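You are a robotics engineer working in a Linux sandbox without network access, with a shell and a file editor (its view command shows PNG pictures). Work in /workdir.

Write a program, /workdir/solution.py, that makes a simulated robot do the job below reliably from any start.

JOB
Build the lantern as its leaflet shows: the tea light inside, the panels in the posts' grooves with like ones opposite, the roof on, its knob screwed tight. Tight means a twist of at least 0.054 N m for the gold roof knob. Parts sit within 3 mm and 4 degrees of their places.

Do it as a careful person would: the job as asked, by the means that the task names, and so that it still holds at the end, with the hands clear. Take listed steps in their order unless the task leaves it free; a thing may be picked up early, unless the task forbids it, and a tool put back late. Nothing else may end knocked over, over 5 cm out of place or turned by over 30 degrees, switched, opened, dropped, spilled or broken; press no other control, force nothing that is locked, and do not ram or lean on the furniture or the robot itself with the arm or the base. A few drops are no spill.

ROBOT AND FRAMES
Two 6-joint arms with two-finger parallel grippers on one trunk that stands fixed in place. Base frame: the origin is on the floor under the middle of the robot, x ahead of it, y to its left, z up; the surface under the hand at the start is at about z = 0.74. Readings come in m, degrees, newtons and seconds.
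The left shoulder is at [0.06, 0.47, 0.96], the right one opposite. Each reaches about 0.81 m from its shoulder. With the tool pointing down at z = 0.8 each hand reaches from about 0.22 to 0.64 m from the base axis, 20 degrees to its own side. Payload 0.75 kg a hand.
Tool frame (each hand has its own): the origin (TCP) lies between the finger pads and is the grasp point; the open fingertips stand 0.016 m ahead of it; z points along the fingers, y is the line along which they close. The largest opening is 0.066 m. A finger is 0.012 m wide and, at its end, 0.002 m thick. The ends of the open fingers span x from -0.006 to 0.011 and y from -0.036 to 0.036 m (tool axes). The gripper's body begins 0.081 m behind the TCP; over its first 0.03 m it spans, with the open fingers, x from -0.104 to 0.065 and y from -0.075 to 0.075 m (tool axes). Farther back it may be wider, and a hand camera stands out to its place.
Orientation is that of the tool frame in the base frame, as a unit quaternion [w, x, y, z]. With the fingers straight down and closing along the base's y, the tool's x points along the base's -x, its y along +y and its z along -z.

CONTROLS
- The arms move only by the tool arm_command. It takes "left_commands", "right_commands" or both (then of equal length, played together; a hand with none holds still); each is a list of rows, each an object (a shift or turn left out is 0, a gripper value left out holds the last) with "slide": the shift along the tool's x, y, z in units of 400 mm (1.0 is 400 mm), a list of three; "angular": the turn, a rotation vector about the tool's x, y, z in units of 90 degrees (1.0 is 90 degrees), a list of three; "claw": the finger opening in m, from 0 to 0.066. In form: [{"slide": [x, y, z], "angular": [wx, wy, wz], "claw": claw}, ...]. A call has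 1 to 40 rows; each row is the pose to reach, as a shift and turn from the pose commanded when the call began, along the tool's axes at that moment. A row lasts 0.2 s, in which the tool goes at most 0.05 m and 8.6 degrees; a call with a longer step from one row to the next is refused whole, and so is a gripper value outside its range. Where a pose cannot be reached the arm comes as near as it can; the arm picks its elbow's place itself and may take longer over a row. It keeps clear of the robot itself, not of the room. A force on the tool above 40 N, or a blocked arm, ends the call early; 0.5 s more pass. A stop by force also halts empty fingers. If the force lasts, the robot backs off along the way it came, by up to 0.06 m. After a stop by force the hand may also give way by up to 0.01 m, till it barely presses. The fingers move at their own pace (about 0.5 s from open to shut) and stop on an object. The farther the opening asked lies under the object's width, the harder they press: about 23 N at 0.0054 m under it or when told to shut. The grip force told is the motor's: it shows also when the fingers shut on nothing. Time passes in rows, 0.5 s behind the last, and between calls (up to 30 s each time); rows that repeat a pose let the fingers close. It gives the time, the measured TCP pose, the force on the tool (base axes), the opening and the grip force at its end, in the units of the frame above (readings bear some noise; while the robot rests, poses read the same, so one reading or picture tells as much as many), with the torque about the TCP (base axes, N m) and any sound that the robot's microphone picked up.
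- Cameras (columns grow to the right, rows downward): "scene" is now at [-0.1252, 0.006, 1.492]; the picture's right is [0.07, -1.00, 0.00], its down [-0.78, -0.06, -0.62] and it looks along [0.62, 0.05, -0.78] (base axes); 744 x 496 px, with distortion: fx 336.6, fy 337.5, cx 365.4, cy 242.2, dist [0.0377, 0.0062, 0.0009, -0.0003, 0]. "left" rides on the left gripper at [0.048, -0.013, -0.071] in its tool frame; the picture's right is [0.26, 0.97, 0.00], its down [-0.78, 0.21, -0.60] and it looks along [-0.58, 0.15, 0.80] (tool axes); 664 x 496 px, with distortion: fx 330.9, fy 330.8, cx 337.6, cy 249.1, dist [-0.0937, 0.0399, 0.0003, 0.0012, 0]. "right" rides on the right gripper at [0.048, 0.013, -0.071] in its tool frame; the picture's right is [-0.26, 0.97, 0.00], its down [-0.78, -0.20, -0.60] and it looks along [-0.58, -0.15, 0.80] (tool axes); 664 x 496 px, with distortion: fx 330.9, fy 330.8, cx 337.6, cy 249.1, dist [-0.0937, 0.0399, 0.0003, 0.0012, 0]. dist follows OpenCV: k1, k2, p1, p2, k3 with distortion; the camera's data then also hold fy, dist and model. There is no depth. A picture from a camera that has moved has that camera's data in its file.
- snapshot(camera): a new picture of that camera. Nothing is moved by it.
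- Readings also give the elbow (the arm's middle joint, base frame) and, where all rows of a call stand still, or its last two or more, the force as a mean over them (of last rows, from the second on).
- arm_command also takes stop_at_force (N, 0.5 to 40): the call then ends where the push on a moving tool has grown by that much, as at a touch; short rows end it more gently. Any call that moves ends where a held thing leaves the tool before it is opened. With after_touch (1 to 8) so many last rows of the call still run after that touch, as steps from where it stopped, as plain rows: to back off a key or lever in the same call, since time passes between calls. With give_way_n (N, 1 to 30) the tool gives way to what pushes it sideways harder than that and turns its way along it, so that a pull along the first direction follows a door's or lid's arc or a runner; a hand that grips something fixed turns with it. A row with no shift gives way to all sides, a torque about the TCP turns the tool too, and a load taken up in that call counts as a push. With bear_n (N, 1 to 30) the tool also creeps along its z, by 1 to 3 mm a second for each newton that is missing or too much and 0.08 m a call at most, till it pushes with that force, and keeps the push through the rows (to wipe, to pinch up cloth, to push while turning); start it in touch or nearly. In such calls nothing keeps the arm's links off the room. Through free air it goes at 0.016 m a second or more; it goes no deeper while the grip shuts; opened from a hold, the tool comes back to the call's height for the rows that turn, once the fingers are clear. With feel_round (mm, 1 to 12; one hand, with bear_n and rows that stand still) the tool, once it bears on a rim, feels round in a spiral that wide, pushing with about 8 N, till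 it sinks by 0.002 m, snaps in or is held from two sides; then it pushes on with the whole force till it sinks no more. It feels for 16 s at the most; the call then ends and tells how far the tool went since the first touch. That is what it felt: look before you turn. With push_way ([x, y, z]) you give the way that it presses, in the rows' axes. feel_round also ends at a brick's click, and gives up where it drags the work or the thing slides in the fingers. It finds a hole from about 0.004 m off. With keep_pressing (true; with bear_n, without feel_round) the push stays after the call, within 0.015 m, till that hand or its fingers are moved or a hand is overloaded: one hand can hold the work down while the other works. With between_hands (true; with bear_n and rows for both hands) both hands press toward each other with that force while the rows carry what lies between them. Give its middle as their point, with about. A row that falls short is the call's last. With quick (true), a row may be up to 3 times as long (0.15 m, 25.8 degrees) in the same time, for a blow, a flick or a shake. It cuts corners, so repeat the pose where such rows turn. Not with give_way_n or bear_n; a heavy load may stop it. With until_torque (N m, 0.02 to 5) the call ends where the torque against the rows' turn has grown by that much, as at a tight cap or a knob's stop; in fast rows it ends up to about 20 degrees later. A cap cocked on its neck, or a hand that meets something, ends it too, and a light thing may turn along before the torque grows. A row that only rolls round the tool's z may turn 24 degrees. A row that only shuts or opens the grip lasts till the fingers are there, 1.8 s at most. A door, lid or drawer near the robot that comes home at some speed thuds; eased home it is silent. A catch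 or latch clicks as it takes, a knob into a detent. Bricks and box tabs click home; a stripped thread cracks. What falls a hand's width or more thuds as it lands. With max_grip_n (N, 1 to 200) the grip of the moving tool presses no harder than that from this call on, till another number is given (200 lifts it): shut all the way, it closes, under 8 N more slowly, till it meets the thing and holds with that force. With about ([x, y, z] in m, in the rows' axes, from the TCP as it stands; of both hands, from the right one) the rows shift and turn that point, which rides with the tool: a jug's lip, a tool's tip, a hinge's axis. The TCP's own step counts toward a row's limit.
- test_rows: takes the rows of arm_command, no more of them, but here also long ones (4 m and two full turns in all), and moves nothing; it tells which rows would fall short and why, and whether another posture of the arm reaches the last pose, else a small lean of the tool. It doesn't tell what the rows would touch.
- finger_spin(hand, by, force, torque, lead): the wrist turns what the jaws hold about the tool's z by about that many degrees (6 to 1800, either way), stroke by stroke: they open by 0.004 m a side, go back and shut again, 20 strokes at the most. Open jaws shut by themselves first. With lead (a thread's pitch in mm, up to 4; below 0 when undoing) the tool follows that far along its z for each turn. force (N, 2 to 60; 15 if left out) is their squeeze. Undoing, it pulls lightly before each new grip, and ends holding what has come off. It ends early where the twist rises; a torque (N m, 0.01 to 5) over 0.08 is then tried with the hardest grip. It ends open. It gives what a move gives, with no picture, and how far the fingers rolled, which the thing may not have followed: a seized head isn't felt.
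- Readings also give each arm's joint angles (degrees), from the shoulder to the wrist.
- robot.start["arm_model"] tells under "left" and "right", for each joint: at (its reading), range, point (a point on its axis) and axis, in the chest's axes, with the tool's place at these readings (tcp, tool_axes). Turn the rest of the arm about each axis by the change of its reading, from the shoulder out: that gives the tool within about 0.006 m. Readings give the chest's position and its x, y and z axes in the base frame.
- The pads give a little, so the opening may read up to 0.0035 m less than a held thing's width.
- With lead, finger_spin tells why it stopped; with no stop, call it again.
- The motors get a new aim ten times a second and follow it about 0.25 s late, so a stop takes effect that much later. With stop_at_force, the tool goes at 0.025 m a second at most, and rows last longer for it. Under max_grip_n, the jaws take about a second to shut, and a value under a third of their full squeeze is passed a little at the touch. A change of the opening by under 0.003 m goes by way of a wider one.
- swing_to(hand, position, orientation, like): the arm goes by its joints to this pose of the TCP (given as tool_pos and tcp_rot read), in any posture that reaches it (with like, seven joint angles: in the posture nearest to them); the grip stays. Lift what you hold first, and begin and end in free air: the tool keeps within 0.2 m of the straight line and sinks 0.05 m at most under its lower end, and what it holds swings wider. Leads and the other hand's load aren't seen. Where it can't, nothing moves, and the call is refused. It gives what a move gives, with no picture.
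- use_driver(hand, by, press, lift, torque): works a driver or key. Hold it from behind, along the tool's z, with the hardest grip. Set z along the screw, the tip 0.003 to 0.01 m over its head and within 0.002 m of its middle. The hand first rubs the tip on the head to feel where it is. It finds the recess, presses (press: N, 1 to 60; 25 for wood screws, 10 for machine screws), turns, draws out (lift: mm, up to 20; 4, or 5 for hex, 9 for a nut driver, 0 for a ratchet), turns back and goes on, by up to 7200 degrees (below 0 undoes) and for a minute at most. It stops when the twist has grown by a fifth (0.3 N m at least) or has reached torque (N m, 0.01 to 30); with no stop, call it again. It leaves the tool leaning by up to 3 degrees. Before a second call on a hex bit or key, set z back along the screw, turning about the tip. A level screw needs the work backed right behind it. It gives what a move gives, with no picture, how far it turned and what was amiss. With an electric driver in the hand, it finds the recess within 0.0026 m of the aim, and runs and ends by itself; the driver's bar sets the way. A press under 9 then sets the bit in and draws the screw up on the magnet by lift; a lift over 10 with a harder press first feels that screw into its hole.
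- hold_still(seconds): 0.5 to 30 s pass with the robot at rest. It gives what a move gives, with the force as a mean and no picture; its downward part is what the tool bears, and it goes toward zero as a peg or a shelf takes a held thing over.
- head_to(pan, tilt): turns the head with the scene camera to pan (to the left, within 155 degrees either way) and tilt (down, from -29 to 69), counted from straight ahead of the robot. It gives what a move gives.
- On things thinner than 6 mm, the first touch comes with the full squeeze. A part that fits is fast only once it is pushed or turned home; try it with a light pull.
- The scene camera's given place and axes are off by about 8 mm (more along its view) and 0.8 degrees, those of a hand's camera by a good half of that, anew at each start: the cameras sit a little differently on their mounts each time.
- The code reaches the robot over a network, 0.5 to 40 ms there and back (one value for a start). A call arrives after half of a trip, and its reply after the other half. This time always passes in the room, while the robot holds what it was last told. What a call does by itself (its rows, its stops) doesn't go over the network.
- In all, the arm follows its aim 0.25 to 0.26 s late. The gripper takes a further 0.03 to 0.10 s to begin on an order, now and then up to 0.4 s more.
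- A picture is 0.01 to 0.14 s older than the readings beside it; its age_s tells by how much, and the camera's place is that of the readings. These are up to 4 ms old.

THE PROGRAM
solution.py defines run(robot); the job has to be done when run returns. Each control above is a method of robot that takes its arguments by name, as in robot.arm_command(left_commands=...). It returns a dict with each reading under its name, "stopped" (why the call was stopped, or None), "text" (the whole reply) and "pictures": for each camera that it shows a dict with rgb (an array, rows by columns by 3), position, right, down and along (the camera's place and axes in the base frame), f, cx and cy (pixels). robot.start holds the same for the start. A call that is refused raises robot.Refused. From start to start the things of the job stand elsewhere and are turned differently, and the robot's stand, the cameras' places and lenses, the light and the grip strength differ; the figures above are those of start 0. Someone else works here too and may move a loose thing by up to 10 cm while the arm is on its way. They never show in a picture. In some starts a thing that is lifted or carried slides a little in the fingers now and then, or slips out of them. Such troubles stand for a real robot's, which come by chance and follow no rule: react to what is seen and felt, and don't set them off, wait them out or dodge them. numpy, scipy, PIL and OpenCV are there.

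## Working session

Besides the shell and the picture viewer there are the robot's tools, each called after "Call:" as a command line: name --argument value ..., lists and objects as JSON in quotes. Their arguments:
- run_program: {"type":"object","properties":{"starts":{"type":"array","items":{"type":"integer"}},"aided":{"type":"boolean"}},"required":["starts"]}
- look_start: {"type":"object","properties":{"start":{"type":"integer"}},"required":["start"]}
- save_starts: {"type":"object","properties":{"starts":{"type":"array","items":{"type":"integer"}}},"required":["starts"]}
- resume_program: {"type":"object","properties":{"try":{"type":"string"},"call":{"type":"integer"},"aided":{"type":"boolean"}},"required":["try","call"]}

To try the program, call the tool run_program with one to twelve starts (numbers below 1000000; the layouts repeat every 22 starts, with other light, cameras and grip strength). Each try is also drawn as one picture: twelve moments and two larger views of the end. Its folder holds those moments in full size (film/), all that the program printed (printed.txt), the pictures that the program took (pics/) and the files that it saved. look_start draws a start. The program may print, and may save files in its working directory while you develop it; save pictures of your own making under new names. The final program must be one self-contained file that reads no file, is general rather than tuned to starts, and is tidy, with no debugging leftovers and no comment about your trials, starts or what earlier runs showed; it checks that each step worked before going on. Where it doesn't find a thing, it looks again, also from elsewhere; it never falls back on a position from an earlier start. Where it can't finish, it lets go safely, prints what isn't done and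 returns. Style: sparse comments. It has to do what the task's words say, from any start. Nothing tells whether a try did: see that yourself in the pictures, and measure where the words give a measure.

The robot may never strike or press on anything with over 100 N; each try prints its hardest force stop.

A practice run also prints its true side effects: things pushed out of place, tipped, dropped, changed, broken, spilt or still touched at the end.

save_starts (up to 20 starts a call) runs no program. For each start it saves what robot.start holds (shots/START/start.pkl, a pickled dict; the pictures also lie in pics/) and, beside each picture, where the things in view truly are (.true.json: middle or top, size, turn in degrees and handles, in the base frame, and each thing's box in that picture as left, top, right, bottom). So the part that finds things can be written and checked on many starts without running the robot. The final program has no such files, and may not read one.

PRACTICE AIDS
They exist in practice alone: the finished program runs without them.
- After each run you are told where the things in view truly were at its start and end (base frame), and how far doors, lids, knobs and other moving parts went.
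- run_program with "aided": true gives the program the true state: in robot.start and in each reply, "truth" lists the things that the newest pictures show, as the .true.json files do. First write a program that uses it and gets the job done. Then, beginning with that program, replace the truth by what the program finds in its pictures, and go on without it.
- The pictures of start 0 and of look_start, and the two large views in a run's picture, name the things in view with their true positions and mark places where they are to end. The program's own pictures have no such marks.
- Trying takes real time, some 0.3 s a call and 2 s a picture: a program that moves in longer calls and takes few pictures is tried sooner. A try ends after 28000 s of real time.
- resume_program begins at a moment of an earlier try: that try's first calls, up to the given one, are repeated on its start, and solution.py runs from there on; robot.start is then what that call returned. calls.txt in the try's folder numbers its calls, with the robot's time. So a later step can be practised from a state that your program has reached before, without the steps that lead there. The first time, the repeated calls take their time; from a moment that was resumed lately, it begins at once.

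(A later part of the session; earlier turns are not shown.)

```bash
cd /workdir/dev; cat p1_core.py p2_parts.py
```

```text
"""Builds the lantern kit. Poses are 4x4 matrices in the frame of the project board's top face."""
import contextlib
import copy
import itertools
import math

import cv2
import numpy as np
from scipy.spatial import ConvexHull, cKDTree
from scipy.spatial.transform import Rotation

TABLE_HEIGHT = 0.74
BOARD = np.array([0.33, 0.72, 0.012])
GRID = 0.0254
BASE_SIDE, BASE_TOP = 0.116, 0.018
NEST = np.array([0.04, 0.0, 0.0])
UP, LEVEL = np.array([0.0, 0.0, 1.0]), np.eye(3)[:2]
# log(red / green) and log(blue / green) under neutral light, and how far shading spreads them
HUES = {"blue": (-0.31, 0.30, 0.13), "green": (-0.47, -0.11, 0.16), "wood": (0.15, -0.24, 0.11),
        "gold": (0.16, -0.53, 0.15), "white": (0.0, -0.03, 0.08), "red": (0.8, -0.05, 0.3)}


class Trouble(Exception):
    """A step did not work out."""


class OutOfReach(Trouble):
    """No grip of this arm serves."""


# ---------------------------------------------------------------- geometry

def pose(p=(0, 0, 0), R=None):
    T = np.eye(4)
    T[:3, 3] = p
    if R is not None:
        T[:3, :3] = R
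    return T


def spin(v):
    return Rotation.from_rotvec(v).as_matrix()


def turn_of(R):
    return Rotation.from_matrix(R).as_rotvec()


def about(axis, degrees):
    """Rotation matrices about a coordinate axis, for one angle or an array of them."""
    a = np.radians(degrees)
    R = np.zeros(np.shape(a) + (3, 3))
    i, j = (axis + 1) % 3, (axis + 2) % 3
    R[..., axis, axis] = 1
    R[..., i, i] = R[..., j, j] = np.cos(a)
    R[..., j, i] = np.sin(a)
    R[..., i, j] = -np.sin(a)
    return R


def inv(T):
    return np.linalg.inv(T)


def twist(v):
    return pose(v[3:], spin(v[:3]))


def gap(A, B):
    """The turn and shift, in the common frame's axes, that take pose A to pose B."""
    return np.concatenate([turn_of(B[..., :3, :3] @ np.swapaxes(A[..., :3, :3], -1, -2)),
                           B[..., :3, 3] - A[..., :3, 3]], -1)


def nudged(T, v):
    return pose(T[:3, 3] + v[3:], spin(v[:3]) @ T[:3, :3])


def shifted(T, d):
    return pose(T[:3, 3] + d, T[:3, :3])


def moved(T, points):
    return np.asarray(points) @ T[:3, :3].T + T[:3, 3]


def unit(v):
    return v / np.maximum(np.linalg.norm(v, axis=-1, keepdims=True), 1e-12)


def upright(p, yaw=0.0):
    return pose(p, about(2, yaw))


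def yaw_of(T):
    return math.degrees(math.atan2(T[1, 0] - T[0, 1], T[0, 0] + T[1, 1]))


def tilt_of(T):
    return math.degrees(math.acos(np.clip(T[2, 2], -1, 1)))


def wrap(a, period=360.0):
    return (a + period / 2) % period - period / 2


def hand_axes(yaw, lean=0.0, roll=0.0):
    """Fingers down, camera on the side opposite to yaw; lean swings them toward yaw, roll sideways."""
    return about(2, yaw) @ about(0, roll) @ about(1, 180.0 - lean)


# ---------------------------------------------------------------- cameras

class Picture:
    def __init__(self, data, T=None):
        self.rgb = np.ascontiguousarray(data["rgb"][..., :3])
        self.K = np.array([[data["f"], 0, data["cx"]], [0, data.get("fy", data["f"]), data["cy"]], [0, 0, 1.0]])
        self.dist = np.array(data.get("dist", np.zeros(5)), float)
        u, _, vt = np.linalg.svd(np.array([data["right"], data["down"], data["along"]], float).T)
        self.told = pose(data["position"], u @ vt)
        self.T = self.told if T is None else T
        self.soft = cv2.GaussianBlur(self.rgb.astype(np.float32), (0, 0), 0.7)
        r, g, b = np.moveaxis(np.log(self.soft + 6), -1, 0)
        self.hue = np.dstack([r - g, b - g])
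        board = (b - r > 0.2) & (b - g > 0.06) & (g > 3.9)
        if board.sum() > 1500:
            self.hue += np.float32(HUES["blue"][:2]) - np.median(self.hue[board], 0)
        dark = (self.soft.max(2) < 74) & (np.abs(self.hue).max(2) < 0.17)
        dark = cv2.morphologyEx(dark.astype(np.uint8), cv2.MORPH_OPEN, np.ones((5, 5), np.uint8))
        self.robot = cv2.dilate(dark, np.ones((5, 5), np.uint8)) > 0

    def project(self, points):
        X = (np.asarray(points) - self.T[:3, 3]) @ self.T[:3, :3]
        x, y = np.moveaxis(X[..., :2] / np.maximum(X[..., 2:], 1e-4), -1, 0)
        k1, k2, p1, p2 = self.dist[:4]
        r2 = np.minimum(x * x + y * y, 4.0)
        k = 1 + k1 * r2 + k2 * r2 * r2
        return np.stack([self.K[0, 0] * (x * k + 2 * p1 * x * y + p2 * (r2 + 2 * x * x)) + self.K[0, 2],
                         self.K[1, 1] * (y * k + 2 * p2 * x * y + p1 * (r2 + 2 * y * y)) + self.K[1, 2]], -1)

    def rays(self, uv):
        """Directions in the camera's own axes."""
        uv = np.asarray(uv, float).reshape(-1, 1, 2)
        n = cv2.undistortPointsIter(uv, self.K, self.dist, None, None, (3, 12, 1e-7)).reshape(-1, 2)
        return np.c_[n, np.ones(len(n))]

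    def on_level(self, uv, z):
        d = self.rays(uv) @ self.T[:3, :3].T
        return self.T[:3, 3] + d * ((z - self.T[2, 3]) / np.minimum(d[:, 2:], -1e-3))

    def inside(self, uv, margin=0):
        h, w = self.rgb.shape[:2]
        return (uv[..., 0] >= margin) & (uv[..., 0] <= w - 1 - margin) & \
               (uv[..., 1] >= margin) & (uv[..., 1] <= h - 1 - margin)

    def blue(self):
        r, b = np.moveaxis(self.hue, -1, 0)
        return (b - r > 0.3) & (b > 0.13) & (self.soft[..., 2] > 30)

    def green(self):
        r, b = np.moveaxis(self.hue, -1, 0)
        return (r < -0.24) & (b < -0.03) & (self.soft[..., 1] > 22)


def likeness(hue, like):
    """How nearly these hues are of the given kind, from 0 to 1."""
    like = np.asarray(like)
    return 1 / (1 + (((hue - like[..., :2]) ** 2).sum(-1) / like[..., 2] ** 2 / 2) ** 2)


def sample(image, uv):
    uv = uv.astype(np.float32)
    return cv2.remap(image, uv[..., 0], uv[..., 1], cv2.INTER_LINEAR, borderMode=cv2.BORDER_REPLICATE)


def pixels(mask, step=1):
    v, u = np.nonzero(mask[::step, ::step])
    return np.c_[u, v] * float(step)


def grid_marks(pic):
    """Points on the board's printed lines, with the lines' normals in the picture."""
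    m = cv2.morphologyEx(pic.blue().astype(np.uint8), cv2.MORPH_CLOSE, np.ones((5, 5), np.uint8))
    m = cv2.erode(m, np.ones((7, 7), np.uint8), borderValue=0) > 0
    g = cv2.GaussianBlur(np.log(pic.rgb[..., :2].astype(np.float32).sum(2) + 10), (0, 0), 1.2)
    gy, gx = np.gradient(g)
    gxy, gxx = np.gradient(gx)
    gyy = np.gradient(gy, axis=0)
    jxx, jyy, jxy = (cv2.GaussianBlur(v * m, (0, 0), 3.0) for v in (gx * gx, gy * gy, gx * gy))
    angle = 0.5 * np.arctan2(2 * jxy[m], (jxx - jyy)[m])
    straight = np.hypot(2 * jxy[m], (jxx - jyy)[m]) > 0.55 * (jxx + jyy)[m]
    n = np.c_[np.cos(angle), np.sin(angle)]
    bend = gxx[m] * n[:, 0] ** 2 + 2 * gxy[m] * n[:, 0] * n[:, 1] + gyy[m] * n[:, 1] ** 2
    off = n * (-(gx[m] * n[:, 0] + gy[m] * n[:, 1]) / np.minimum(bend, -1e-6))[:, None]
    ok = straight & (bend < -0.007) & (np.abs(off).max(1, initial=0) < 0.55)
    return (pixels(m) + off)[ok], n[ok]


def locate_by_grid(pic, sure):
    """The camera's pose from the board's grid, in the cell nearest to pic.T, and its information matrix."""
    uv, n = grid_marks(pic)
    if len(uv) < 150:
        return None
    ray, beside = pic.rays(uv), pic.rays(uv + n)
    plane = unit(np.cross(ray, pic.rays(uv + n[:, ::-1] * [-1, 1])))
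    R, t = pic.T[:3, :3], pic.T[:3, 3]
    keep = unit(ray @ R.T)[:, 2] < -0.25
    ray, beside, plane = ray[keep], beside[keep], plane[keep]
    for scale in (0.12, 0.08, 0.05, 0.03, 0.02, 0.02, None)[6 if sure else 0:]:
        M = plane @ R.T
        along = np.abs(M[:, :2]).argmin(1)
        r = M[np.arange(len(M)), along]
        if scale:
            J = np.cross(M, np.eye(3)[along])
            Jw = J.T / (1 + (r / scale) ** 2) ** 2
            R = spin(-np.linalg.solve(Jw @ J + 0.05 * np.eye(3), Jw @ r)) @ R
    keep = np.abs(r) < 0.1
    ray, beside, k = ray[keep], beside[keep], 1 - along[keep]
    if len(k) < 120:
        return None
    i = np.arange(len(k))

    def level(rays):
        d = rays @ R.T
        return d[:, :2] / -d[:, 2:]

    far = np.linalg.norm(level(ray) - 0.6 * np.median(level(ray), 0), axis=1)
    rank = far.argsort().argsort() / len(far)
    heights = t[2] + np.arange(-1, 1.01, 0.025) * (0.008 if sure else 0.04)
    waves = np.exp(2j * np.pi / GRID * np.outer(heights, level(ray)[i, k]) - (far / np.quantile(far, 0.45)) ** 2)
    waves = np.c_[waves[:, k == 0].sum(1), waves[:, k == 1].sum(1)]
    best = np.abs(waves).sum(1).argmax()
    t = np.r_[-np.angle(waves[best]) / 2 / np.pi * GRID, heights[best]]
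    for share, scale in ((.25, 4), (.25, 2), (.4, 2), (.6, 2), (.8, 1.5), (1, 1.5), (1, 1), (1, .6), (1, .5), (1, .5)):
        d, u = ray @ R.T, level(ray)[i, k]
        per_metre = 1 / (t[2] * np.abs(level(beside)[i, k] - u))
        r = wrap(t[k] + t[2] * u, GRID) * per_metre
        slope = np.c_[np.eye(2)[k], u]
        J = np.c_[np.cross(d, slope) * (t[2] / -d[:, 2:]), slope] * per_metre[:, None]
        Jw = J.T * (rank <= share) / (1 + (r / scale) ** 2) ** 2
        step = -np.linalg.solve(Jw @ J + np.diag([1e3] * 3 + [1e4] * 3), Jw @ r)
        R, t = spin(step[:3]) @ R, t + step[3:]
    good = np.abs(r) < 1
    if good.mean() < 0.8 or min((good & (k == 0)).sum(), (good & (k == 1)).sum()) < 30:
        return None
    t[:2] = pic.T[:2, 3] + wrap(t[:2] - pic.T[:2, 3], GRID)
    return pose(t, R), Jw @ J


def settle_cell(pic):
    """Shifts pic.T by whole grid cells until the board's outline and the green base lie where they belong."""
    blue, green = pic.on_level(pixels(pic.blue(), 3), 0)[:, :2], pixels(pic.green(), 3)
    if len(green) < 100:
        return False
    green = pic.on_level(green, BASE_TOP)[:, :2]
    cells = np.array(list(itertools.product(range(-2, 3), repeat=2))) * GRID

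    def on_base(xy):
        return (np.abs(xy - NEST[:2]).max(1) < BASE_SIDE / 2).sum()

    scores = np.array([on_base(green + c) - on_base(blue + c)
                       - (np.abs(blue + c) > BOARD[:2] / 2 + 0.003).any(1).sum() for c in cells])
    pic.T = shifted(pic.T, np.r_[cells[scores.argmax()], 0])
    return scores.max() > 100


# ---------------------------------------------------------------- arms

UPPER_ARM, FOREARM, HAND = np.array([0.05955, 0, 0.3]), 0.3, 0.19974
LIMITS = np.array([[-170, 170], [-100, 68], [10, 172], [-170, 170], [-100, 121], [-171, 171]], float)
SAG = np.array([0, 0.186, 0.073, 0.45, 0.1, 0])
COMPLIANCE = np.array([0.33, 0.19, 0.2, 0.8, 0.28, 2.0])
BAND = np.array([0.19, 0.7, 0.45, 0.25, 0.28, 0.33])
BAND_PER_LOAD = np.array([0, 0.065, 0, 0, 0, 0])
# base turn and shift, joint offsets, camera mount turn and shift, flex of shoulder and elbow, the board's last slide
CAL_SPREAD = np.r_[[0.015] * 6, 1.5, 1.0, 1.0, 3.0, 2.0, 3.0, [0.007] * 3, [0.004] * 3, 0.05, 0.15,
                   0.006, 0.006, 0.02, 0.01, 0.01, 0.0015]


class Arm:
    def __init__(self, name, start):
        self.name = name
        self.sign = -1.0 if name == "left" else 1.0
        model, chest = start["arm_model"][name], np.array(start["chest position"])
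        self.shoulder = chest + model["point"][1]
        tool = pose(chest + model["tcp"], np.array(model["tool_axes"]).T)
        mount = inv(tool) @ Picture(start["pictures"][name]).told
        self.told_mount = pose(mount[:3, 3], Rotation.from_matrix(mount[:3, :3]).as_matrix())
        self.told_stand = np.eye(4)
        self.cal = np.zeros(len(CAL_SPREAD))
        self.sights = []
        self.read(start)
        self.aim = self.relax()
        self.trim = np.zeros((3, 6))

    def chain(self, q):
        """Elbow, wrist, tool pose and joint axes as the motors tell them, in the robot's frame."""
        s = self.sign
        R0 = about(2, s * q[..., 0])
        R1 = R0 @ about(1, q[..., 1])
        R2 = R1 @ about(1, q[..., 2])
        R3 = R2 @ about(2, s * q[..., 3])
        R = R3 @ about(1, q[..., 4]) @ about(2, s * q[..., 5])
        elbow = self.shoulder + R1 @ UPPER_ARM
        wrist = elbow + R2[..., 2] * FOREARM
        T = np.zeros(q.shape[:-1] + (4, 4))
        T[..., :3, :3], T[..., :3, 3], T[..., 3, 3] = R, wrist + R[..., 2] * HAND, 1
        return elbow, wrist, T, (s * R0[..., 2], R0[..., 1], R0[..., 1], s * R2[..., 2], R3[..., 1], s * R[..., 2])

    def loads(self, q):
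        elbow, wrist, T, axes = self.chain(q)
        hand = 0.9 * 0.095 * T[..., :3, 2]
        fore = hand + (0.9 + 0.75 * 0.55) * (wrist - elbow)
        whole = fore + (0.9 + 0.75 + 0.8 * 0.68) * (elbow - self.shoulder)
        return np.stack([(a * np.cross(m, -9.81 * UP)).sum(-1)
                         for a, m in zip(axes, (whole, whole, fore, hand, hand, hand))], -1)

    def sag(self, q):
        return SAG * self.loads(q)

    def band(self, q):
        return BAND + BAND_PER_LOAD * np.abs(self.loads(q))

    def give(self, q, force):
        """How far the joints yield when the tool pushes with this force."""
        elbow, wrist, T, axes = self.chain(q)
        force = force @ self.stand()[:3, :3]
        return COMPLIANCE * np.stack([(a * np.cross(T[..., :3, 3] - p, force)).sum(-1) for a, p in
                                      zip(axes, (self.shoulder, self.shoulder, elbow, wrist, wrist, wrist))], -1)

    def read(self, reply):
        """Takes over the readings; the tool's pose sharpens the rounded joint angles."""
        told = np.array(reply[self.name + "_joint angles"], float)[[0, 1, 3, 4, 5, 6]]
        w, x, y, z = reply[self.name + "_tcp_rot"]
        T = pose(reply[self.name + "_tool_pos"], Rotation.from_quat([x, y, z, w]).as_matrix())
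        near = self.chain(told + np.vstack([np.zeros(6), 0.01 * np.eye(6)]))[2]
        weight = 1 / np.array([6e-4] * 3 + [5e-5] * 3)
        J = (gap(near[0], near[1:]) / 0.01 * weight).T
        self.q = told + np.linalg.solve(J.T @ J + np.eye(6) / 0.03 ** 2, J.T @ (gap(near[0], T) * weight))
        self.width = reply[self.name + "_gripper_width"]
        self.force = np.array(reply[self.name + "_ft_force"], float)
        self.torque = np.array(reply[self.name + "_ft_torque"], float)

    def stand(self, cal=None):
        cal = self.cal if cal is None else cal
        return self.told_stand @ pose(self.shoulder) @ twist(cal[:6]) @ pose(-self.shoulder)

    def mount(self, cal=None):
        return self.told_mount @ twist((self.cal if cal is None else cal)[12:18])

    def slack(self, q, cal):
        return cal[6:12] + np.r_[0, cal[18:20], 0, 0, 0] * (self.loads(q) - [0, 7, 3.7, 0, 0, 0])

    def tool(self, q=None, cal=None):
        """Where the tool truly is at these readings."""
        q, cal = self.q if q is None else q, self.cal if cal is None else cal
        return self.stand(cal) @ self.chain(q + self.slack(q, cal))[2]

    def camera(self, q=None):
        return self.tool(q) @ self.mount()

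    def solve(self, T):
        """Readings that put the tool at these poses, and by how many degrees they keep within the limits."""
        T = inv(self.stand()) @ T
        w = T[..., :3, 3] - T[..., :3, 2] * HAND - self.shoulder
        upper, crook = np.linalg.norm(UPPER_ARM), math.atan2(UPPER_ARM[0], UPPER_ARM[2])
< truncated lines 367-433 >
...excess = self.aim - self.q + self.sag(self.q) - self.way * self.band(self.q)
        index = self.way.astype(int), range(6)
        self.trim[index] += gains * np.clip(excess - self.trim[index], -0.7, 0.7)

    def rows(self, aims, claw=None):
        T = inv(self.chain(self.aim)[2]) @ self.chain(np.asarray(aims))[2]
        rows = [{"slide": (t[:3, 3] / 0.4).round(8).tolist(), "angular": (turn_of(t[:3, :3]) / (math.pi / 2)).round(8).tolist()}
                for t in T]
        return rows if claw is None else [dict(row, claw=float(claw)) for row in rows]

    def spaced(self, aims):
        """The same aims with more put in wherever a step is too long for one row."""
        out, last = [], self.aim
        for aim in aims:
            n = 1
            while True:
                part = last + np.outer(np.arange(n + 1) / n, aim - last)
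                T = self.chain(part)[2]
                step = gap(T[:-1], T[1:])
                if np.linalg.norm(step[:, 3:], axis=1).max() < 0.048 and np.linalg.norm(step[:, :3], axis=1).max() < 0.145:
                    break
                n += 1
            out.extend(part[1:])
            last = aim
        return np.array(out)


# ---------------------------------------------------------------- parts

def box(size, centre=(0, 0, 0)):
    return np.array(list(itertools.product((-0.5, 0.5), repeat=3))) * size + centre


def ring(sides, width, z, centre=(0, 0)):
    """A regular polygon of this width across its flats."""
    a = (np.arange(sides) + 0.5) * 2 * math.pi / sides
    return np.c_[np.c_[np.cos(a), np.sin(a)] * width / 2 / math.cos(math.pi / sides) + centre, np.full(sides, z)]


def stack(sides, *levels):
    return np.vstack([ring(sides, *level) for level in levels])


def closed(line):
    return np.vstack([line, line[:1]])


class Shape:
    """Convex solids and the rims of hollows in them (in mm), with points along all their edges."""

    def __init__(self, solids, rims=(), step=1.5, fewest=1):
        self.planes, edges = [], []
        for corners, colour in solids:
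            hull = ConvexHull(corners)
            normal = hull.equations[:, :3]
            self.planes.append(np.unique(hull.equations.round(5) + 0.0, axis=0) * [1, 1, 1, 1e-3])
            for i, k in np.argwhere(hull.neighbors > np.arange(len(normal))[:, None]):
                j = hull.neighbors[i, k]
                if normal[i] @ normal[j] < 0.9999:
                    a, b = corners[np.delete(hull.simplices[i], k)]
                    if np.cross(normal[i], normal[j]) @ (b - a) < 0:
                        a, b = b, a
                    edges.append((a, b, normal[i], normal[j], HUES[colour]))
        for line, normal, colour in rims:
            edges += [(b, a, normal, normal, HUES[colour]) for a, b in zip(np.array(line), np.array(line)[1:])]
        rows = []
        for a, b, *rest in edges:
            length = np.linalg.norm(b - a)
            n = max(fewest, round(length / step))
            rows += [((a + (b - a) * (k + 0.5) / n) / 1e3, (b - a) / length, length / n / 1e3, *rest) for k in range(n)]
        # seen from outside, the first face lies to the left of the tangent
        self.points, self.tangents, self.spacing, self.first, self.second, self.hues = map(np.array, zip(*rows))
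        self.solids = [corners / 1e3 for corners, _ in solids]
        self.corners = np.vstack(self.solids)
        self.bounds = [(np.ptp(c, axis=0) / 2e3, (c.max(0) + c.min(0)) / 2e3) for c, _ in solids]
        self.middle = (self.corners.max(0) + self.corners.min(0)) / 2
        self.radius = np.linalg.norm(self.corners - self.middle, axis=1).max()

    def hides(self, T, points, eye, grown=-0.0002):
        """Which of these points the shape, at pose T, hides from the eye."""
        back = inv(T)
        p = moved(back, points)
        way = moved(back, eye) - p
        near = np.linalg.norm(np.cross(self.middle - p, unit(way)), axis=1) < self.radius + abs(grown)
        hidden = np.zeros(len(p), bool)
        for planes in self.planes if near.any() else ():
            out, rate = p[near] @ planes[:, :3].T + planes[:, 3] - grown, way[near] @ planes[:, :3].T
            t = -out / np.where(np.abs(rate) < 1e-9, 1e-9, rate)
            hidden[near] |= np.where(rate <= -1e-9, t, 0).max(1, initial=0) < np.where(rate > -1e-9, t, 1).min(1, initial=1)
        return hidden

    def distance(self, T, points):
        """A close lower bound on how far these points are from the shape at pose T."""
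        p = moved(inv(T), points)
        least = np.full(p.shape[:-1], np.inf)
        for planes, (half, centre) in zip(self.planes, self.bounds):
            out = np.abs(p - centre) - half
            d = np.sqrt((np.maximum(out, 0) ** 2).sum(-1)) + np.minimum(out.max(-1), 0)
            near = d < 0.04
            d[near] = np.maximum(d[near], (p[near] @ planes[:, :3].T + planes[:, 3]).max(-1, initial=-1))
            least = np.minimum(least, d)
        return least


def block(x, y, z, colour="wood"):
    return np.array(list(itertools.product(x, y, z)), float), colour


def post_shape():
    """Grooves face -x and -y; the origin is under the tenon."""
    rims = []
    for turn in (np.eye(3), about(2, 90)):
        for line, normal in (([(-8, 1.7, 110), (-8, 1.7, 22)], (-1, 0, 0)), ([(-8, -1.7, 22), (-8, -1.7, 110)], (-1, 0, 0)),
                             ([(-8, -2.3, 113), (-3, -2.3, 113), (-3, 2.3, 113), (-8, 2.3, 113)], UP)):
            rims.append((np.array(line) @ turn.T, turn @ normal, "wood"))
    return Shape([(stack(4, (16, 13), (16, 113)), "wood"), (stack(4, (7.6, 0), (10, 1.2), (10, 20)), "wood")], rims, 1.2)


def panel_shape(colour):
    """The plate's normal is x; its lower corners taper."""
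    outline = ((35.5, 0), (38.5, 6), (38.5, 96))
    return Shape([(np.array([(x, s * y, z) for x in (-1.25, 1.25) for s in (-1, 1) for y, z in outline]), colour)], fewest=5)


CORNERS = [np.array(c) for c in ((1, 1), (-1, 1), (-1, -1), (1, -1))]
POST, PANELS = post_shape(), {colour: panel_shape(colour) for colour in ("white", "red")}
BASE = Shape([(stack(4, (116, 0), (116, 18)), "green")],
             [(closed(ring(4, 10.5, 18, 42 * c)), UP, "green") for c in CORNERS] + [(closed(ring(24, 39.6, 18)), UP, "green")], 2.5)
LIGHT = Shape([(stack(24, (37.8, 0), (37.8, 19.2)), "white"), (stack(12, (5, 18), (9, 25.7), (1, 38)), "gold")])
ROOF = Shape([(stack(4, (113.8, 0), (113.8, 10)), "green"), (stack(4, (113.8, 10), (28, 34)), "green"),
              (stack(4, (29.8, 32), (29.8, 50.5)), "white"), (stack(12, (5.5, 48), (5.5, 58.5)), "gold")], step=3)
KNOB = Shape([(stack(24, (17.8, 0), (17.8, 14)), "gold"),
              (stack(24, (24.8, 11.8), (24.8, 22), (16, 28), (4, 30.3)), "gold")], step=1)
RACK_SEATS = [(-0.09, -0.145 - 0.05 * k, 0.001) for k in range(4)]
STAND_SEATS = [(0.1, -0.15, 0), (0.1, 0.15, 0), (0.06, -0.27, 0), (0.06, 0.27, 0)]
PLATE, PLATE_TOP = (Shape([block((-165, 165), (-360, 360), (-depth, 0), "blue")], step=6) for depth in (12, 0.1))
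HOLDERS = [Shape([block((-105, -75), (-315, -125), (0, 14))], step=4),
           Shape([block((-26.5, 106.5), (-66.5, 66.5), (0, 8))], step=50)] + \
          [Shape([block((1e3 * x - 10, 1e3 * x + 10), (1e3 * y - 30, 1e3 * y + 30), (0, 16))], step=4) for x, y, _ in STAND_SEATS]
TABLE = Shape([block((-1500, 1500), (-1500, 1500), (-50, -12))], step=1000)
# what stands behind and beside the board's own place, and the robot's stand in the robot's frame
SURROUNDINGS = Shape([block((200, 900), (-300, 1200), (-12, 270)), block((104, 230), (379, 505), (-12, 64)),
                      block((94, 110), (395, 485), (55, 65)),
                      block((-300, 300), (465, 1200), (-12, -4))], step=1000)
ROBOT_STAND = Shape([block((-400, 185), (-800, 800), (0, 865)), block((-40, 150), (-560, -380), (0, 1000)),
                     block((-40, 150), (380, 560), (0, 1000))], step=1000)
HAND_BULK = Shape([block((-30, 30), (-60, 60), (-70, 16)), block((-114, 65), (-78, 78), (-138, -70)),
                   block((-40, 40), (-40, 40), (-240, -138))], step=1000)
LINK_BULK = Shape([block((-45, 45), (-45, 45), (-45, 320))], step=1000)


# ---------------------------------------------------------------- finding a shape's pose from its edges

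class Edges:
    """The edge points of a shape that a picture should show, and the colour steps found across each."""

    def __init__(self, shape, T, pic, others):
        eye, R = pic.T[:3, 3], T[:3, :3]
        view = unit(moved(inv(T), eye) - shape.points)
        a, b = (view * shape.first).sum(1), (view * shape.second).sum(1)
        bend = (shape.first * shape.second).sum(1)
        rim, outline = bend > 0.99995, (a > 0) != (b > 0)
        i = np.nonzero(outline | (np.minimum(a, b) > 0.12) & (rim | (bend < 0.7)))[0]
        points = moved(T, shape.points[i])
        self.expected = len(i)
        shown = ((points - eye) @ pic.T[:3, 2] > 0.02) & pic.inside(pic.project(points), 4)
        for other, at in [(shape, T), *others]:
            shown[shown] = ~other.hides(at, points[shown], eye, -0.0002 if at is T else 0.0004)
        i, self.points = i[shown], points[shown]
        self.pic, self.rim, self.outline, self.hues = pic, rim[i], outline[i], shape.hues[i]
        self.uv = pic.project(self.points)
        along = (pic.project(self.points + shape.tangents[i] @ R.T * 1e-4) - self.uv) * 1e4
        self.weight = np.minimum(1, np.linalg.norm(along, axis=1) * shape.spacing[i] / 2.5)
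        self.out = unit(along)[:, ::-1] * [-1, 1] * np.where(a[i] > 0, 1, -1)[:, None]
        m, n = cKDTree(self.uv).query_pairs(3.5, output_type="ndarray").T
        across = np.abs(((self.uv[m] - self.uv[n]) * self.out[m]).sum(1))
        blend = (np.abs((self.out[m] * self.out[n]).sum(1)) > 0.95) & (across > 0.4) & (across < 2.6) \
            & (self.outline[m] != self.outline[n])
        blend = np.r_[m[blend], n[blend]]
        self.weight[blend] *= 0.5 * self.outline[blend]
        self.shift = np.stack([((pic.project(self.points + d) - self.uv) * self.out).sum(1) * 1e4 for d in 1e-4 * np.eye(3)], 1)

    def search(self, span):
        """Keeps the offsets (pixels) and strengths of the best steps within this span."""
        d = np.arange(-span - 4, span + 4.1, 0.5)
        uv = self.uv[:, None] + d[:, None] * self.out[:, None]
        side = self.out[:, None, ::-1] * [-1.2, 1.2]
        before, on, after = (sample(self.pic.soft, uv + k * side) for k in (-1, 0, 1))
        colour = (before + on + after) / 3
        step = np.zeros_like(colour)
        step[:, 1:-1] = colour[:, 2:] - colour[:, :-2]
        size = np.sqrt((step ** 2).sum(2) + 4 * ((step - step.mean(2, keepdims=True)) ** 2).sum(2))
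        straight = (step ** 2).sum(2) / ((step ** 2).sum(2) + (((after - before) / 2.4) ** 2).sum(2) + 1)
        like = likeness(sample(self.pic.hue, uv), self.hues[:, None])
        inner, outer = np.roll(like, 5, 1), np.roll(like, -5, 1)
        kind = np.where(self.outline[:, None], 1 - 0.6 * outer,
                        np.where(self.rim[:, None], np.where(step.sum(2) < 0, 1, 1 - outer), 0.7 * outer))
        blocked = (sample(self.pic.robot.view(np.uint8), uv) > 0) | ~self.pic.inside(uv, 2)
        lower, upper = np.roll(size, 1, 1), np.roll(size, -1, 1)
        peak = (size > lower) & (size >= upper) & (np.abs(d) <= span) & ~blocked
        strength = peak * np.tanh(size / (colour.mean(2) + 25) / 0.13) * straight ** 2 * (0.05 + 0.95 * inner) * kind
        offset = d + 0.25 * (upper - lower) / np.maximum(2 * size - lower - upper, 1e-6)
        best = np.argsort(-strength, 1)[:, :5]
        self.offsets, self.strengths = np.take_along_axis(offset, best, 1), np.take_along_axis(strength, best, 1)
        self.open = ~blocked[:, len(d) // 2]


class Fit:
    """The pose of a shape that best explains some pictures, given a guess and its spread.

    The spread's columns are the turns and shifts, in the shape's own axes, that are to be expected."""

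    def __init__(self, shape, guess, spread, pics, others=()):
        self.T, self.support, self.seen, self.score = guess, 0.0, 0.0, 0.0
        self.spread = self.given = spread
        n, rng = spread.shape[1], np.random.default_rng(0)
        x, wide = np.zeros(n), 1.0
        for stage in range(4):
            views = [e for e in (Edges(shape, self.T, pic, others) for pic in pics) if len(e.uv)]
            if not views:
                return
            R = self.T[:3, :3]
            J = np.vstack([np.c_[np.cross(e.points - self.T[:3, 3], e.shift) @ R, e.shift @ R] for e in views]) @ spread
            reach = np.quantile(np.linalg.norm(J, axis=1), 0.8) * wide
            for e in views:
                e.search(int(np.clip(3 * reach + 3, 4, 60)))
            offsets, strengths, weight, free = (np.concatenate([getattr(e, k) for e in views])
                                                for k in ("offsets", "strengths", "weight", "open"))
            move = np.zeros(n)
            while reach > 0.7:
                move = self.best_draw(J, offsets, strengths * weight[:, None], x, move + wide * rng.normal(size=(700, n)),
                                      max(1.0, reach / 3))
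                wide, reach = wide * 0.55, reach * 0.55
                if stage < 2 and reach > 2 and np.abs(J @ move).max() > 12:
                    break
            for blur in (1.3, 1.0, 0.8, 0.8):
                miss = offsets - (J @ move)[:, None]
                share = strengths * np.exp(-0.5 * (miss / blur) ** 2)
                share *= weight[:, None] / (share.sum(1, keepdims=True) + 0.15)
                information = (J.T * share.sum(1)) @ J + np.eye(n)
                move = move + np.linalg.solve(information, J.T @ (share * miss).sum(1) - x - move)
            x = x + move
            self.T = guess @ twist(spread @ x)
            if stage and reach <= 0.7 and np.abs(J @ move).max() < 1:
                break
        match = np.minimum(1, 2 * (strengths * np.exp(-0.5 * (offsets - (J @ move)[:, None]) ** 2)).max(1))
        self.seen = (weight * free).sum()
        self.score = (weight * match).sum()
        self.support = self.score / max(self.seen, 8)
        self.spread = spread @ np.linalg.cholesky(np.linalg.inv(information))
        self.views = views

    @staticmethod
    def best_draw(J, offsets, strengths, x, draws, blur):
        d = np.arange(-130, 131) / 2
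        table = (strengths[..., None] * np.exp(-0.5 * ((offsets[..., None] - d) / blur) ** 2)).max(1)
        draws[0] = draws.mean(0)
        where = np.clip(2 * J @ draws.T + 130.5, 0, 260).astype(int)
        return draws[(np.take_along_axis(table, where, 1).sum(0) - 0.5 * ((x + draws) ** 2).sum(1)).argmax()]


def play(turn=(0, 0, 0), shift=(0, 0, 0), pivot=(0, 0, 0)):
    """A spread: turns (degrees) about a pivot and shifts (mm) along the shape's axes."""
    spread = np.diag(np.r_[np.radians(turn), np.array(shift) / 1e3])
    spread[3:, :3] = np.cross(pivot, spread[:3, :3].T).T
    return spread[:, spread.any(0)]
```

```bash
cd /workdir/dev; sed -n 360,437p p1_core.py; cat p3_plan.py p4_rig.py
```

```text
        return self.tool(q) @ self.mount()

    def solve(self, T):
        """Readings that put the tool at these poses, and by how many degrees they keep within the limits."""
        T = inv(self.stand()) @ T
        w = T[..., :3, 3] - T[..., :3, 2] * HAND - self.shoulder
        upper, crook = np.linalg.norm(UPPER_ARM), math.atan2(UPPER_ARM[0], UPPER_ARM[2])
        cos = ((w * w).sum(-1) - upper ** 2 - FOREARM ** 2) / (2 * upper * FOREARM)
        bend = np.arccos(np.clip(cos, -1, 0.985))
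        waist = np.degrees(np.arctan2(w[..., 1], w[..., 0]))
        lift = np.degrees(np.arctan2(np.hypot(w[..., 0], w[..., 1]), w[..., 2]) - crook
                          - np.arctan2(FOREARM * np.sin(bend), upper + FOREARM * np.cos(bend)))
        elbow = np.degrees(bend + crook)
        M = np.swapaxes(about(2, waist) @ about(1, lift + elbow), -1, -2) @ T[..., :3, :3]
        q = np.stack([self.sign * waist, lift, elbow, self.sign * np.degrees(np.arctan2(M[..., 1, 2], M[..., 0, 2])),
                      np.degrees(np.arccos(np.clip(M[..., 2, 2], -1, 1))),
                      self.sign * np.degrees(np.arctan2(M[..., 2, 1], -M[..., 2, 0]))], -1)
        q = q - self.slack(q - self.cal[6:12], self.cal)
        q[..., 5] = wrap(q[..., 5])
        room = np.minimum(q - LIMITS[:, 0], LIMITS[:, 1] - q).min(-1)
        return q, np.minimum(np.minimum(room, q[..., 4] - 12), 300 * (0.985 - cos))

    def learn(self, T, information):
        """Refits the arm's errors to all camera poses seen so far, trusting the newest most."""
        self.sights = self.sights[:8] + self.sights[8:][-40:] + [(self.q, T, np.linalg.inv(information) * 4, False)]
        q, seen, spread, earlier = (np.array(v) for v in zip(*self.sights))
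        floor = np.tile([0.0015] * 3 + [0.0005] * 3, (len(q), 1))
        floor[-1] /= 12
        white = np.linalg.inv(np.linalg.cholesky(spread + floor[:, :, None] ** 2 * np.eye(6)))

        def misfit(cal):
            now = np.where(earlier[:, None, None], twist(cal[20:]) @ seen, seen)
            return (white @ gap(self.tool(q, cal) @ self.mount(cal), now)[..., None]).ravel()

        for _ in range(3 if (~earlier).sum() < 6 else 1):
            r = misfit(self.cal)
            J = np.array([misfit(self.cal + d) - r for d in np.diag(CAL_SPREAD * 1e-3)]).T * 1e3
            self.cal = self.cal - CAL_SPREAD * np.linalg.solve(J.T @ J + np.eye(len(CAL_SPREAD)),
                                                               J.T @ r + self.cal / CAL_SPREAD)

    def rebase(self, M):
        """Carries the calibration over to a board that has moved by M."""
        last = twist(self.cal[20:])
        self.sights = [(q, inv(M) @ (last @ T if earlier else T), spread, True) for q, T, spread, earlier in self.sights]
        self.told_stand = inv(M) @ self.told_stand
        self.cal[20:] = 0

    def aims_for(self, path, start=None, push=(0, 0, 0)):
        """Motor aims that make the soft, sticky joints follow this path of readings while the push changes to this one."""
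        anchor, aims = self.q if start is None else start, []
        lead = self.aim - anchor + self.sag(anchor) - self.give(anchor, self.push)
        pushes = np.linspace(self.push, push, len(path) + 1)[1:]
        self.push = pushes[-1]
        idle = np.abs(path - anchor).max(0) < 0.11
        path, lead = np.where(idle, anchor, path), np.where(idle, self.trim[1:].mean(0), lead)
        self.way = self.way * ~idle
        for q, sag, band in zip(path, self.sag(path), self.band(path)):
            going = np.abs(q - anchor) > 0.04
            way = np.where(going, np.sign(q - anchor), self.way)
            usual = way * band + self.trim[way.astype(int), range(6)]
            keeps = (way == self.way) & (np.abs(lead - usual) < 0.35 * band)
            lead = np.where(going & ~keeps, usual, lead)
            anchor, self.way = np.where(going, q, anchor), way
            aims.append(q - sag + lead)
        return np.array(aims) + self.give(path, pushes)

    def relax(self):
        """The aim at which the arm stays where it is and pushes on nothing."""
        self.way, self.push = np.zeros(6), np.zeros(3)
        return self.q - self.sag(self.q)

    def adapt(self, gains):
        """Learns from a free move how far each joint trails its aim."""
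        excess = self.aim - self.q + self.sag(self.q) - self.way * self.band(self.q)
        index = self.way.astype(int), range(6)
        self.trim[index] += gains * np.clip(excess - self.trim[index], -0.7, 0.7)

    def rows(self, aims, claw=None):


# ---------------------------------------------------------------- planning

PAD = np.array([0.0025, 0.0, 0.011])


def hand_balls():
    """Balls that fill the gripper: centre, radius and the side to which each moves as the fingers open."""
    balls, z = [], 14.5
    while z > -62:
        s = (16 - z) / 68
        r = 1.5 + 12 * min(s, 1)
        low, high = -5 - 23 * s + r, 10.5 + 19.5 * s - r
        balls += [(x, side * r, z, r, side) for side in (-1, 1) for x in np.linspace(low, high, math.ceil((high - low) / r / 1.5) + 1)]
        z -= 1.3 * r
    for xs, ys, zs, r in (((-17, 0, 17), np.linspace(-63, 63, 7), (-88,), 20), ((49,), (-13, 0, 13), (-82,), 18),
                          ((-92, -62), (-6, 6), (-116,), 25), ((0,), (0,), (-125, -160, -200), 36)):
        balls += [(*centre, r, 0) for centre in itertools.product(xs, ys, zs)]
    balls = np.array(balls)
    return balls[:, :3] / 1e3, balls[:, 3] / 1e3, np.outer(balls[:, 4], (0, 0.5, 0))


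BALLS, BALL_RADII, BALL_TRAVEL = hand_balls()


def grips(spots, yaws, leans, pad=PAD):
    """Tool poses in a part's frame that put the finger pads on one of these spots."""
    axes = [hand_axes(yaw, lean) for yaw in yaws for lean in leans]
    return np.array([pose(spot - R @ pad, R) for spot in np.array(spots) / 1e3 for R in axes])


class Part:
    """A piece of the kit: where it is, how it may be gripped, by what turn it repeats and what patch of colour it makes."""

    def __init__(self, name, shape, width, grips, symmetry, patch, T=None, spot=None, lean=10):
        self.name, self.shape, self.width, self.grips, self.symmetry, self.patch = name, shape, width, grips, symmetry, patch
        self.T, self.spot, self.lean = T, spot, lean
        self.opening = min(width + 0.016, 0.062)
        self.outline = shape.points[::max(1, len(shape.points) // 120)]
        self.play = self.origin = self.goal = self.seat = None
        self.done = False

    def turns(self, T):
        return [T @ upright((0, 0, 0), yaw) for yaw in range(0, 360, self.symmetry)]

    def fills(self, opening):
        return max(self.width - 0.0045, 0.0006) < opening < self.width + 0.003

    def seated(self, T, slack=1):
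        return self.seat is not None and tilt_of(T) < 3 * slack and \
            np.linalg.norm(moved(T, self.shape.middle) - moved(self.seat, self.shape.middle)) < 0.0028 * slack


QUARTERS, AROUND = range(0, 360, 90), range(0, 360, 15)
SCREWING_GRIPS = grips([(0, 0, 15)], AROUND, (0,), PAD * UP)


def kit():
    leans, wide = range(-40, 50, 5), range(-30, 51, 10)
    return (Part("tea light", LIGHT, 0.0378, grips([(0, 0, 14), (0, 0, 16.5)], AROUND, wide), 30, ("white", 0.014, 0.02),
                 spot=(-0.09, 0)),
            [Part("post", POST, 0.016, grips([(0, 0, 84)], QUARTERS, leans), 360, ("wood", 0.008, 0.008), pose(seat))
             for seat in RACK_SEATS],
            [Part("panel", PANELS["white"], 0.0025, grips([(0, y, z) for y in (-10, 0, 10) for z in (68, 76)], (90, 270), leans),
                  180, None, pose(seat), lean=-15) for seat in STAND_SEATS],
            Part("roof", ROOF, 0.0298, grips([(0, 0, 42), (0, 0, 45)], QUARTERS, range(-45, 50, 5)), 90, ("green", 0.014, 0.06),
                 spot=(-0.085, 0.17)),
            Part("knob", KNOB, 0.0248, grips([(0, 0, 15)], AROUND, wide), 30, ("gold", 0.017, 0.013), spot=(-0.085, 0.07)))


def clearance(arm, q, opening, obstacles, load=None):
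    """For each set of joint readings, how far the arm and the points it carries stay from the obstacles."""
    q = np.atleast_2d(q)
    T, stand = arm.tool(q), arm.stand()
    elbow, wrist = (moved(stand, p)[:, None] for p in arm.chain(q + arm.slack(q, arm.cal))[:2])
    local = np.vstack([BALLS + BALL_TRAVEL * opening] + ([] if load is None else [load]))
    points = np.concatenate([local @ np.swapaxes(T[:, :3, :3], 1, 2) + T[:, None, :3, 3],
                             elbow + (wrist - elbow) * np.linspace(0, 0.85, 7)[:, None]], 1)
    radii = np.r_[BALL_RADII, np.zeros(len(local) - len(BALLS)), [0.04] * 7]
    least = np.full(points.shape[:2], 0.05)
    for shape, at in obstacles:
        near = np.linalg.norm(points - moved(at, shape.middle), axis=2) - radii < shape.radius + 0.05
        if near.any():
            least[near] = np.minimum(least[near], shape.distance(at, points[near]) - np.broadcast_to(radii, near.shape)[near])
    return least.min(1)


def bulk(arm):
    """An arm as obstacles for the other one."""
    stand = arm.stand()
    joints = moved(stand, [arm.shoulder, *arm.chain(arm.q)[:2]])
    links = [pose(a, Rotation.align_vectors([b - a], [UP])[0].as_matrix()) for a, b in zip(joints, joints[1:])]
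    return [(HAND_BULK, arm.tool())] + [(LINK_BULK, T) for T in links]


def raised(T, heights):
    """The poses T (one or many), each lifted by each of the heights."""
    T = np.repeat(np.asarray(T)[..., None, :, :], len(heights), -3)
    T[..., 2, 3] += heights
    return T


def strain(q, room):
    """How poorly a posture suits fine work: a stretched arm or a straight wrist follows its aim roughly."""
    stretch = 1 / np.sin(np.radians(np.maximum(q[..., 2] - 11, 4)) / 2)
    return np.maximum(stretch, 1.4) + (np.maximum(50 - q[..., 4], 0) / 30) ** 2 + np.maximum(8 - room, 0) / 8


def cheapest(costs, extra, patience=400):
    """The index with the least sum of a known cost and a further one that is dear to work out."""
    best, least = None, np.inf
    for flat in np.argsort(costs, axis=None)[:patience]:
        index = np.unravel_index(flat, costs.shape)
        if costs[index] >= least - 0.05:
            break
        total = costs[index] + extra(*index)
        if total < least:
            best, least = index, total
    return best, least


def tightness(room, wanted=0.008):
    return np.inf if room < 0.0012 else 3 * max(1 - room / wanted, 0) ** 2


def plan_move(arm, part, goals, obstacles, rise, options=None, care=1.0):
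    """The cost, grip and goal with which this arm best takes the part up and lowers it from rise above a goal."""
    options = part.grips if options is None else options
    pick, pick_room = arm.solve(raised(part.T @ options, (0, 0.012, 0.03, 0.05)))
    put, put_room = arm.solve(raised(np.array(goals)[None] @ options[:, None], np.linspace(0, rise, 4)))
    lean = -np.degrees(np.arcsin((np.array(goals)[None] @ options[:, None])[..., 2, 0]))
    off_centre = np.linalg.norm(moved(np.eye(4), options[:, :3, :3] @ PAD + options[:, :3, 3])[:, :2], axis=1)
    costs = care * strain(put, put_room).mean(-1) + (0.3 * strain(pick, pick_room)[:, 0] + 15 * off_centre)[:, None] \
        + ((lean - part.lean) / np.where(lean * part.lean > 0, 35, 20)) ** 2
    costs[(put_room.min(-1) < 0) | (pick_room[:, :3].min(-1) < 0)[:, None]] = np.inf
    pick_costs = {}

    def collisions(i, k):
        if i not in pick_costs:
            pick_costs[i] = tightness(min(clearance(arm, pick[i], part.opening, obstacles).min(),
                                          clearance(arm, pick[i, 1:], part.opening, [(part.shape, part.T)]).min() + 0.004))
        if pick_costs[i] == np.inf:
            return np.inf
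        return pick_costs[i] + tightness(clearance(arm, put[i, k], part.width + 0.01, obstacles).min(), 0.005)

    index, cost = cheapest(costs, collisions, 3000)
    return (cost, None, None) if index is None else (cost, options[index[0]], goals[index[1]])


def between(arm, a, b, step=0.015):
    """Joint readings from a (left out) to b, no farther apart than the step."""
    ends = arm.chain(np.array([a, b]))[2]
    length = max(np.linalg.norm(ends[0, :3, 3] - ends[1, :3, 3]), np.abs(b - a).max() * 0.0035)
    n = max(1, math.ceil(length / step))
    return a + np.outer(np.arange(1, n + 1) / n, b - a)


def plan_path(arm, goal, opening, obstacles, load=None):
    """Joint readings that lead up from where the arm is, across and down to the goal, clear of the obstacles."""
    heights = np.arange(17) * 0.0125
    up, down = (arm.solve(raised(arm.tool(q), heights))[0] for q in (arm.q, goal))
    for column, q in ((up, arm.q), (down, goal)):
        column[:, 5] = np.clip(q[5] + wrap(column[:, 5] - q[5]), *LIMITS[5])
        column[:, 4] = np.maximum(column[:, 4], 8)
    up_room, down_room = (clearance(arm, column, opening, obstacles, load) for column in (up, down))

    def usable(room):
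        return [k for k in (0, 2, 4, 7, 10, 13, 16) if room[:k + 1].min() > min(room[0], 0.004) - 0.003]

    best = (-np.inf, None)
    for i, k, hump in sorted(itertools.product(usable(up_room), usable(down_room), (0, 8, 18, 30)),
                             key=lambda c: c[0] + c[1] + 0.8 * c[2]):
        ends = min(up_room[i], down_room[k])
        if ends <= best[0]:
            continue
        across = between(arm, up[i], down[k])
        across[:, 1] -= hump * np.abs(np.sin(np.pi * np.arange(1, len(across) + 1) / len(across))) ** 0.6
        room = min(ends, clearance(arm, across, opening, obstacles, load).min())
        if room > best[0]:
            best = room, np.vstack([up[1:i + 1][::-2][::-1], across[::-2][::-1], down[:k][::2][::-1]])
        if room > 0.018:
            break
    if best[0] < 0.004:
        raise Trouble("no free way for the arm")
    return best[1]


def plan_view(arm, point, distances, obstacles, screens, side=None):
    """Joint readings from which the hand's camera sees this point, if wanted along a given compass direction."""
    mount = arm.mount()
    sight = mount[:3, :3] @ unit(np.array([0, -0.25, 1]))
    axes = np.array([hand_axes(yaw, lean) for yaw in range(0, 360, 20) for lean in range(-40, 41, 10)])
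    T = np.tile(np.eye(4), (len(distances), len(axes), 1, 1))
    T[..., :3, :3] = axes
    eyes = point - np.array(distances)[:, None, None] * (axes @ sight)
    T[..., :3, 3] = eyes - axes @ mount[:3, 3]
    q, room = arm.solve(T)
    way = axes @ sight
    wanted = -UP if side is None else unit(np.r_[about(2, side)[:2, 0], -1.6])
    costs = 6 * (1 - way @ wanted) + 0.15 * strain(q, room) + np.abs(q - arm.q).max(-1) / 250 + 0.3 * np.arange(len(distances))[:, None]
    costs[room < 2] = np.inf
    probes = point + box((0.024, 0.024, 0.012))

    def hindrance(i, k):
        hidden = np.zeros(len(probes), bool)
        for shape, at in screens:
            hidden |= shape.hides(at, probes, eyes[i, k])
        return 4 * hidden.mean() + tightness(clearance(arm, q[i, k], arm.width, obstacles)[0] - 0.015, 0.02)

    index, _ = cheapest(costs, hindrance)
    if index is None:
        raise Trouble("no place to look from")
    return q[index]


# ---------------------------------------------------------------- moving and looking

class Rig:
    """The robot, moved and read in the board's frame."""

    def __init__(self, robot):
        self.robot = robot
        self.left, self.right = self.arms = [Arm(name, robot.start) for name in ("left", "right")]
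        self.reply = robot.start

    def take(self, reply):
        self.reply = reply
        for arm in self.arms:
            arm.read(reply)

    def command(self, aims, claw=None):
        """Plays each arm's motor aims together."""
        rows = {arm.name + "_commands": arm.rows(part, claw) for arm, part in aims.items()}
        self.take(self.robot.arm_command(**rows))
        stopped = self.reply["stopped"]
        hear(self.reply)
        if stopped or "as far as the arm can" in self.reply["text"]:
            for arm in aims:
                self.anchor(arm)
            raise Trouble("a move ended early: " + str(stopped or "out of reach"))
        for arm, part in aims.items():
            arm.aim = part[-1]

    def anchor(self, arm):
        """Makes the arm's aim known again, where it stands."""
        arm.aim = arm.relax()
        T = arm.chain(arm.aim)[2]
        x, y, z, w = Rotation.from_matrix(T[:3, :3]).as_quat().tolist()
        try:
            self.take(self.robot.swing_to(hand=arm.name, position=T[:3, 3].tolist(), orientation=[w, x, y, z],
                                          like=np.insert(arm.aim, 2, 0).tolist()))
        except self.robot.Refused:
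            note("anchor refused")
            arm.aim = arm.q.copy()

    def follow(self, arm, path, claw=None, free=True, push=(0, 0, 0)):
        start, aims = arm.q, arm.spaced(arm.aims_for(np.asarray(path), push=push))
        for first in range(0, len(aims), 40):
            self.command({arm: aims[first:first + 40]}, claw)
        if free:
            arm.adapt(0.2 * ((arm.q - start) * arm.way > 0.8))

    def glide(self, arm, T, step=0.012, **options):
        """Moves the tool straight to T."""
        start = arm.tool()
        d = gap(start, T)
        n = max(1, math.ceil(max(np.linalg.norm(d[3:]), 0.15 * np.linalg.norm(d[:3])) / step))
        path, room = arm.solve(np.array([nudged(start, d * k / n) for k in range(1, n + 1)]))
        if room[-1] < -4 or np.abs(path[-1] - arm.q).max() > 120:
            raise Trouble("a pose is out of reach")
        self.follow(arm, path, **options)

    def hover(self, arm, T, point, tolerance, tries=6):
        """Lowers the tool to T, again from above until the joints' friction is learnt and a point of the tool arrives true."""
        goal, top = arm.solve(raised(T, (0, 0.01)))[0]
        top = goal + np.where(top > goal + 0.02, 1, -1) * np.maximum(np.abs(goal - top), 0.45)
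        for k in range(tries):
            self.follow(arm, [top], free=False)
            self.follow(arm, np.linspace(top, goal, 4)[1:], free=False)
            arm.adapt(0.8 / (k + 1) ** 0.6)
            miss = moved(T, point) - moved(arm.tool(), point)
            note("  hover", k, miss * 1e3, arm.force.round())
            if np.linalg.norm(tolerance @ miss) < 1 + 0.1 * k and abs(miss[2]) < 0.0015:
                break

    def lift(self, arm, height, step=0.012, **options):
        self.glide(arm, shifted(arm.tool(), height * UP), step, **options)

    def wiggle(self, arm):
        """Circles the hand by a millimetre or two with waist and wrist, so that the push stays as it is."""
        a = np.arange(1, 21) * math.pi / 4
        size = np.abs(np.sin(a / 5)) ** 0.5
        self.command({arm: arm.aim + np.outer(size * np.sin(a), (0.45, 0, 0, 0, 0, 0)) + np.outer(size * np.cos(a), (0, 0, 0, 0, 0.75, 0))})

    def roll(self, arm, angle, step=23.5):
        """Turns the last joint alone, to this reading."""
        n = max(1, math.ceil(abs(angle - arm.aim[5]) / step))
        self.command({arm: np.linspace(arm.aim, np.r_[arm.aim[:5], angle], n + 1)[1:]})

    def grip(self, arm, width):
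        self.command({arm: [arm.aim]}, min(width, 0.066))

    def look(self, arm):
        """A picture from the hand, placed by the board's grid where that shows."""
        reply = self.robot.snapshot(camera=arm.name)
        pic = Picture(reply["pictures"][arm.name], arm.camera())
        guess = pic.T
        found = len(arm.sights) > 2 and locate_by_grid(pic, True) or locate_by_grid(pic, False)
        if found:
            pic.T = found[0]
            if len(arm.sights) > 1 or settle_cell(pic):
                arm.learn(pic.T, found[1])
            else:
                found = None
        note("look", arm.name, "miss", gap(guess, pic.T) * ([57.3] * 3 + [1e3] * 3) if found else None)
        pic.placed, pic.T = bool(found), arm.camera()
        keep(pic, arm, reply)
        return pic
```

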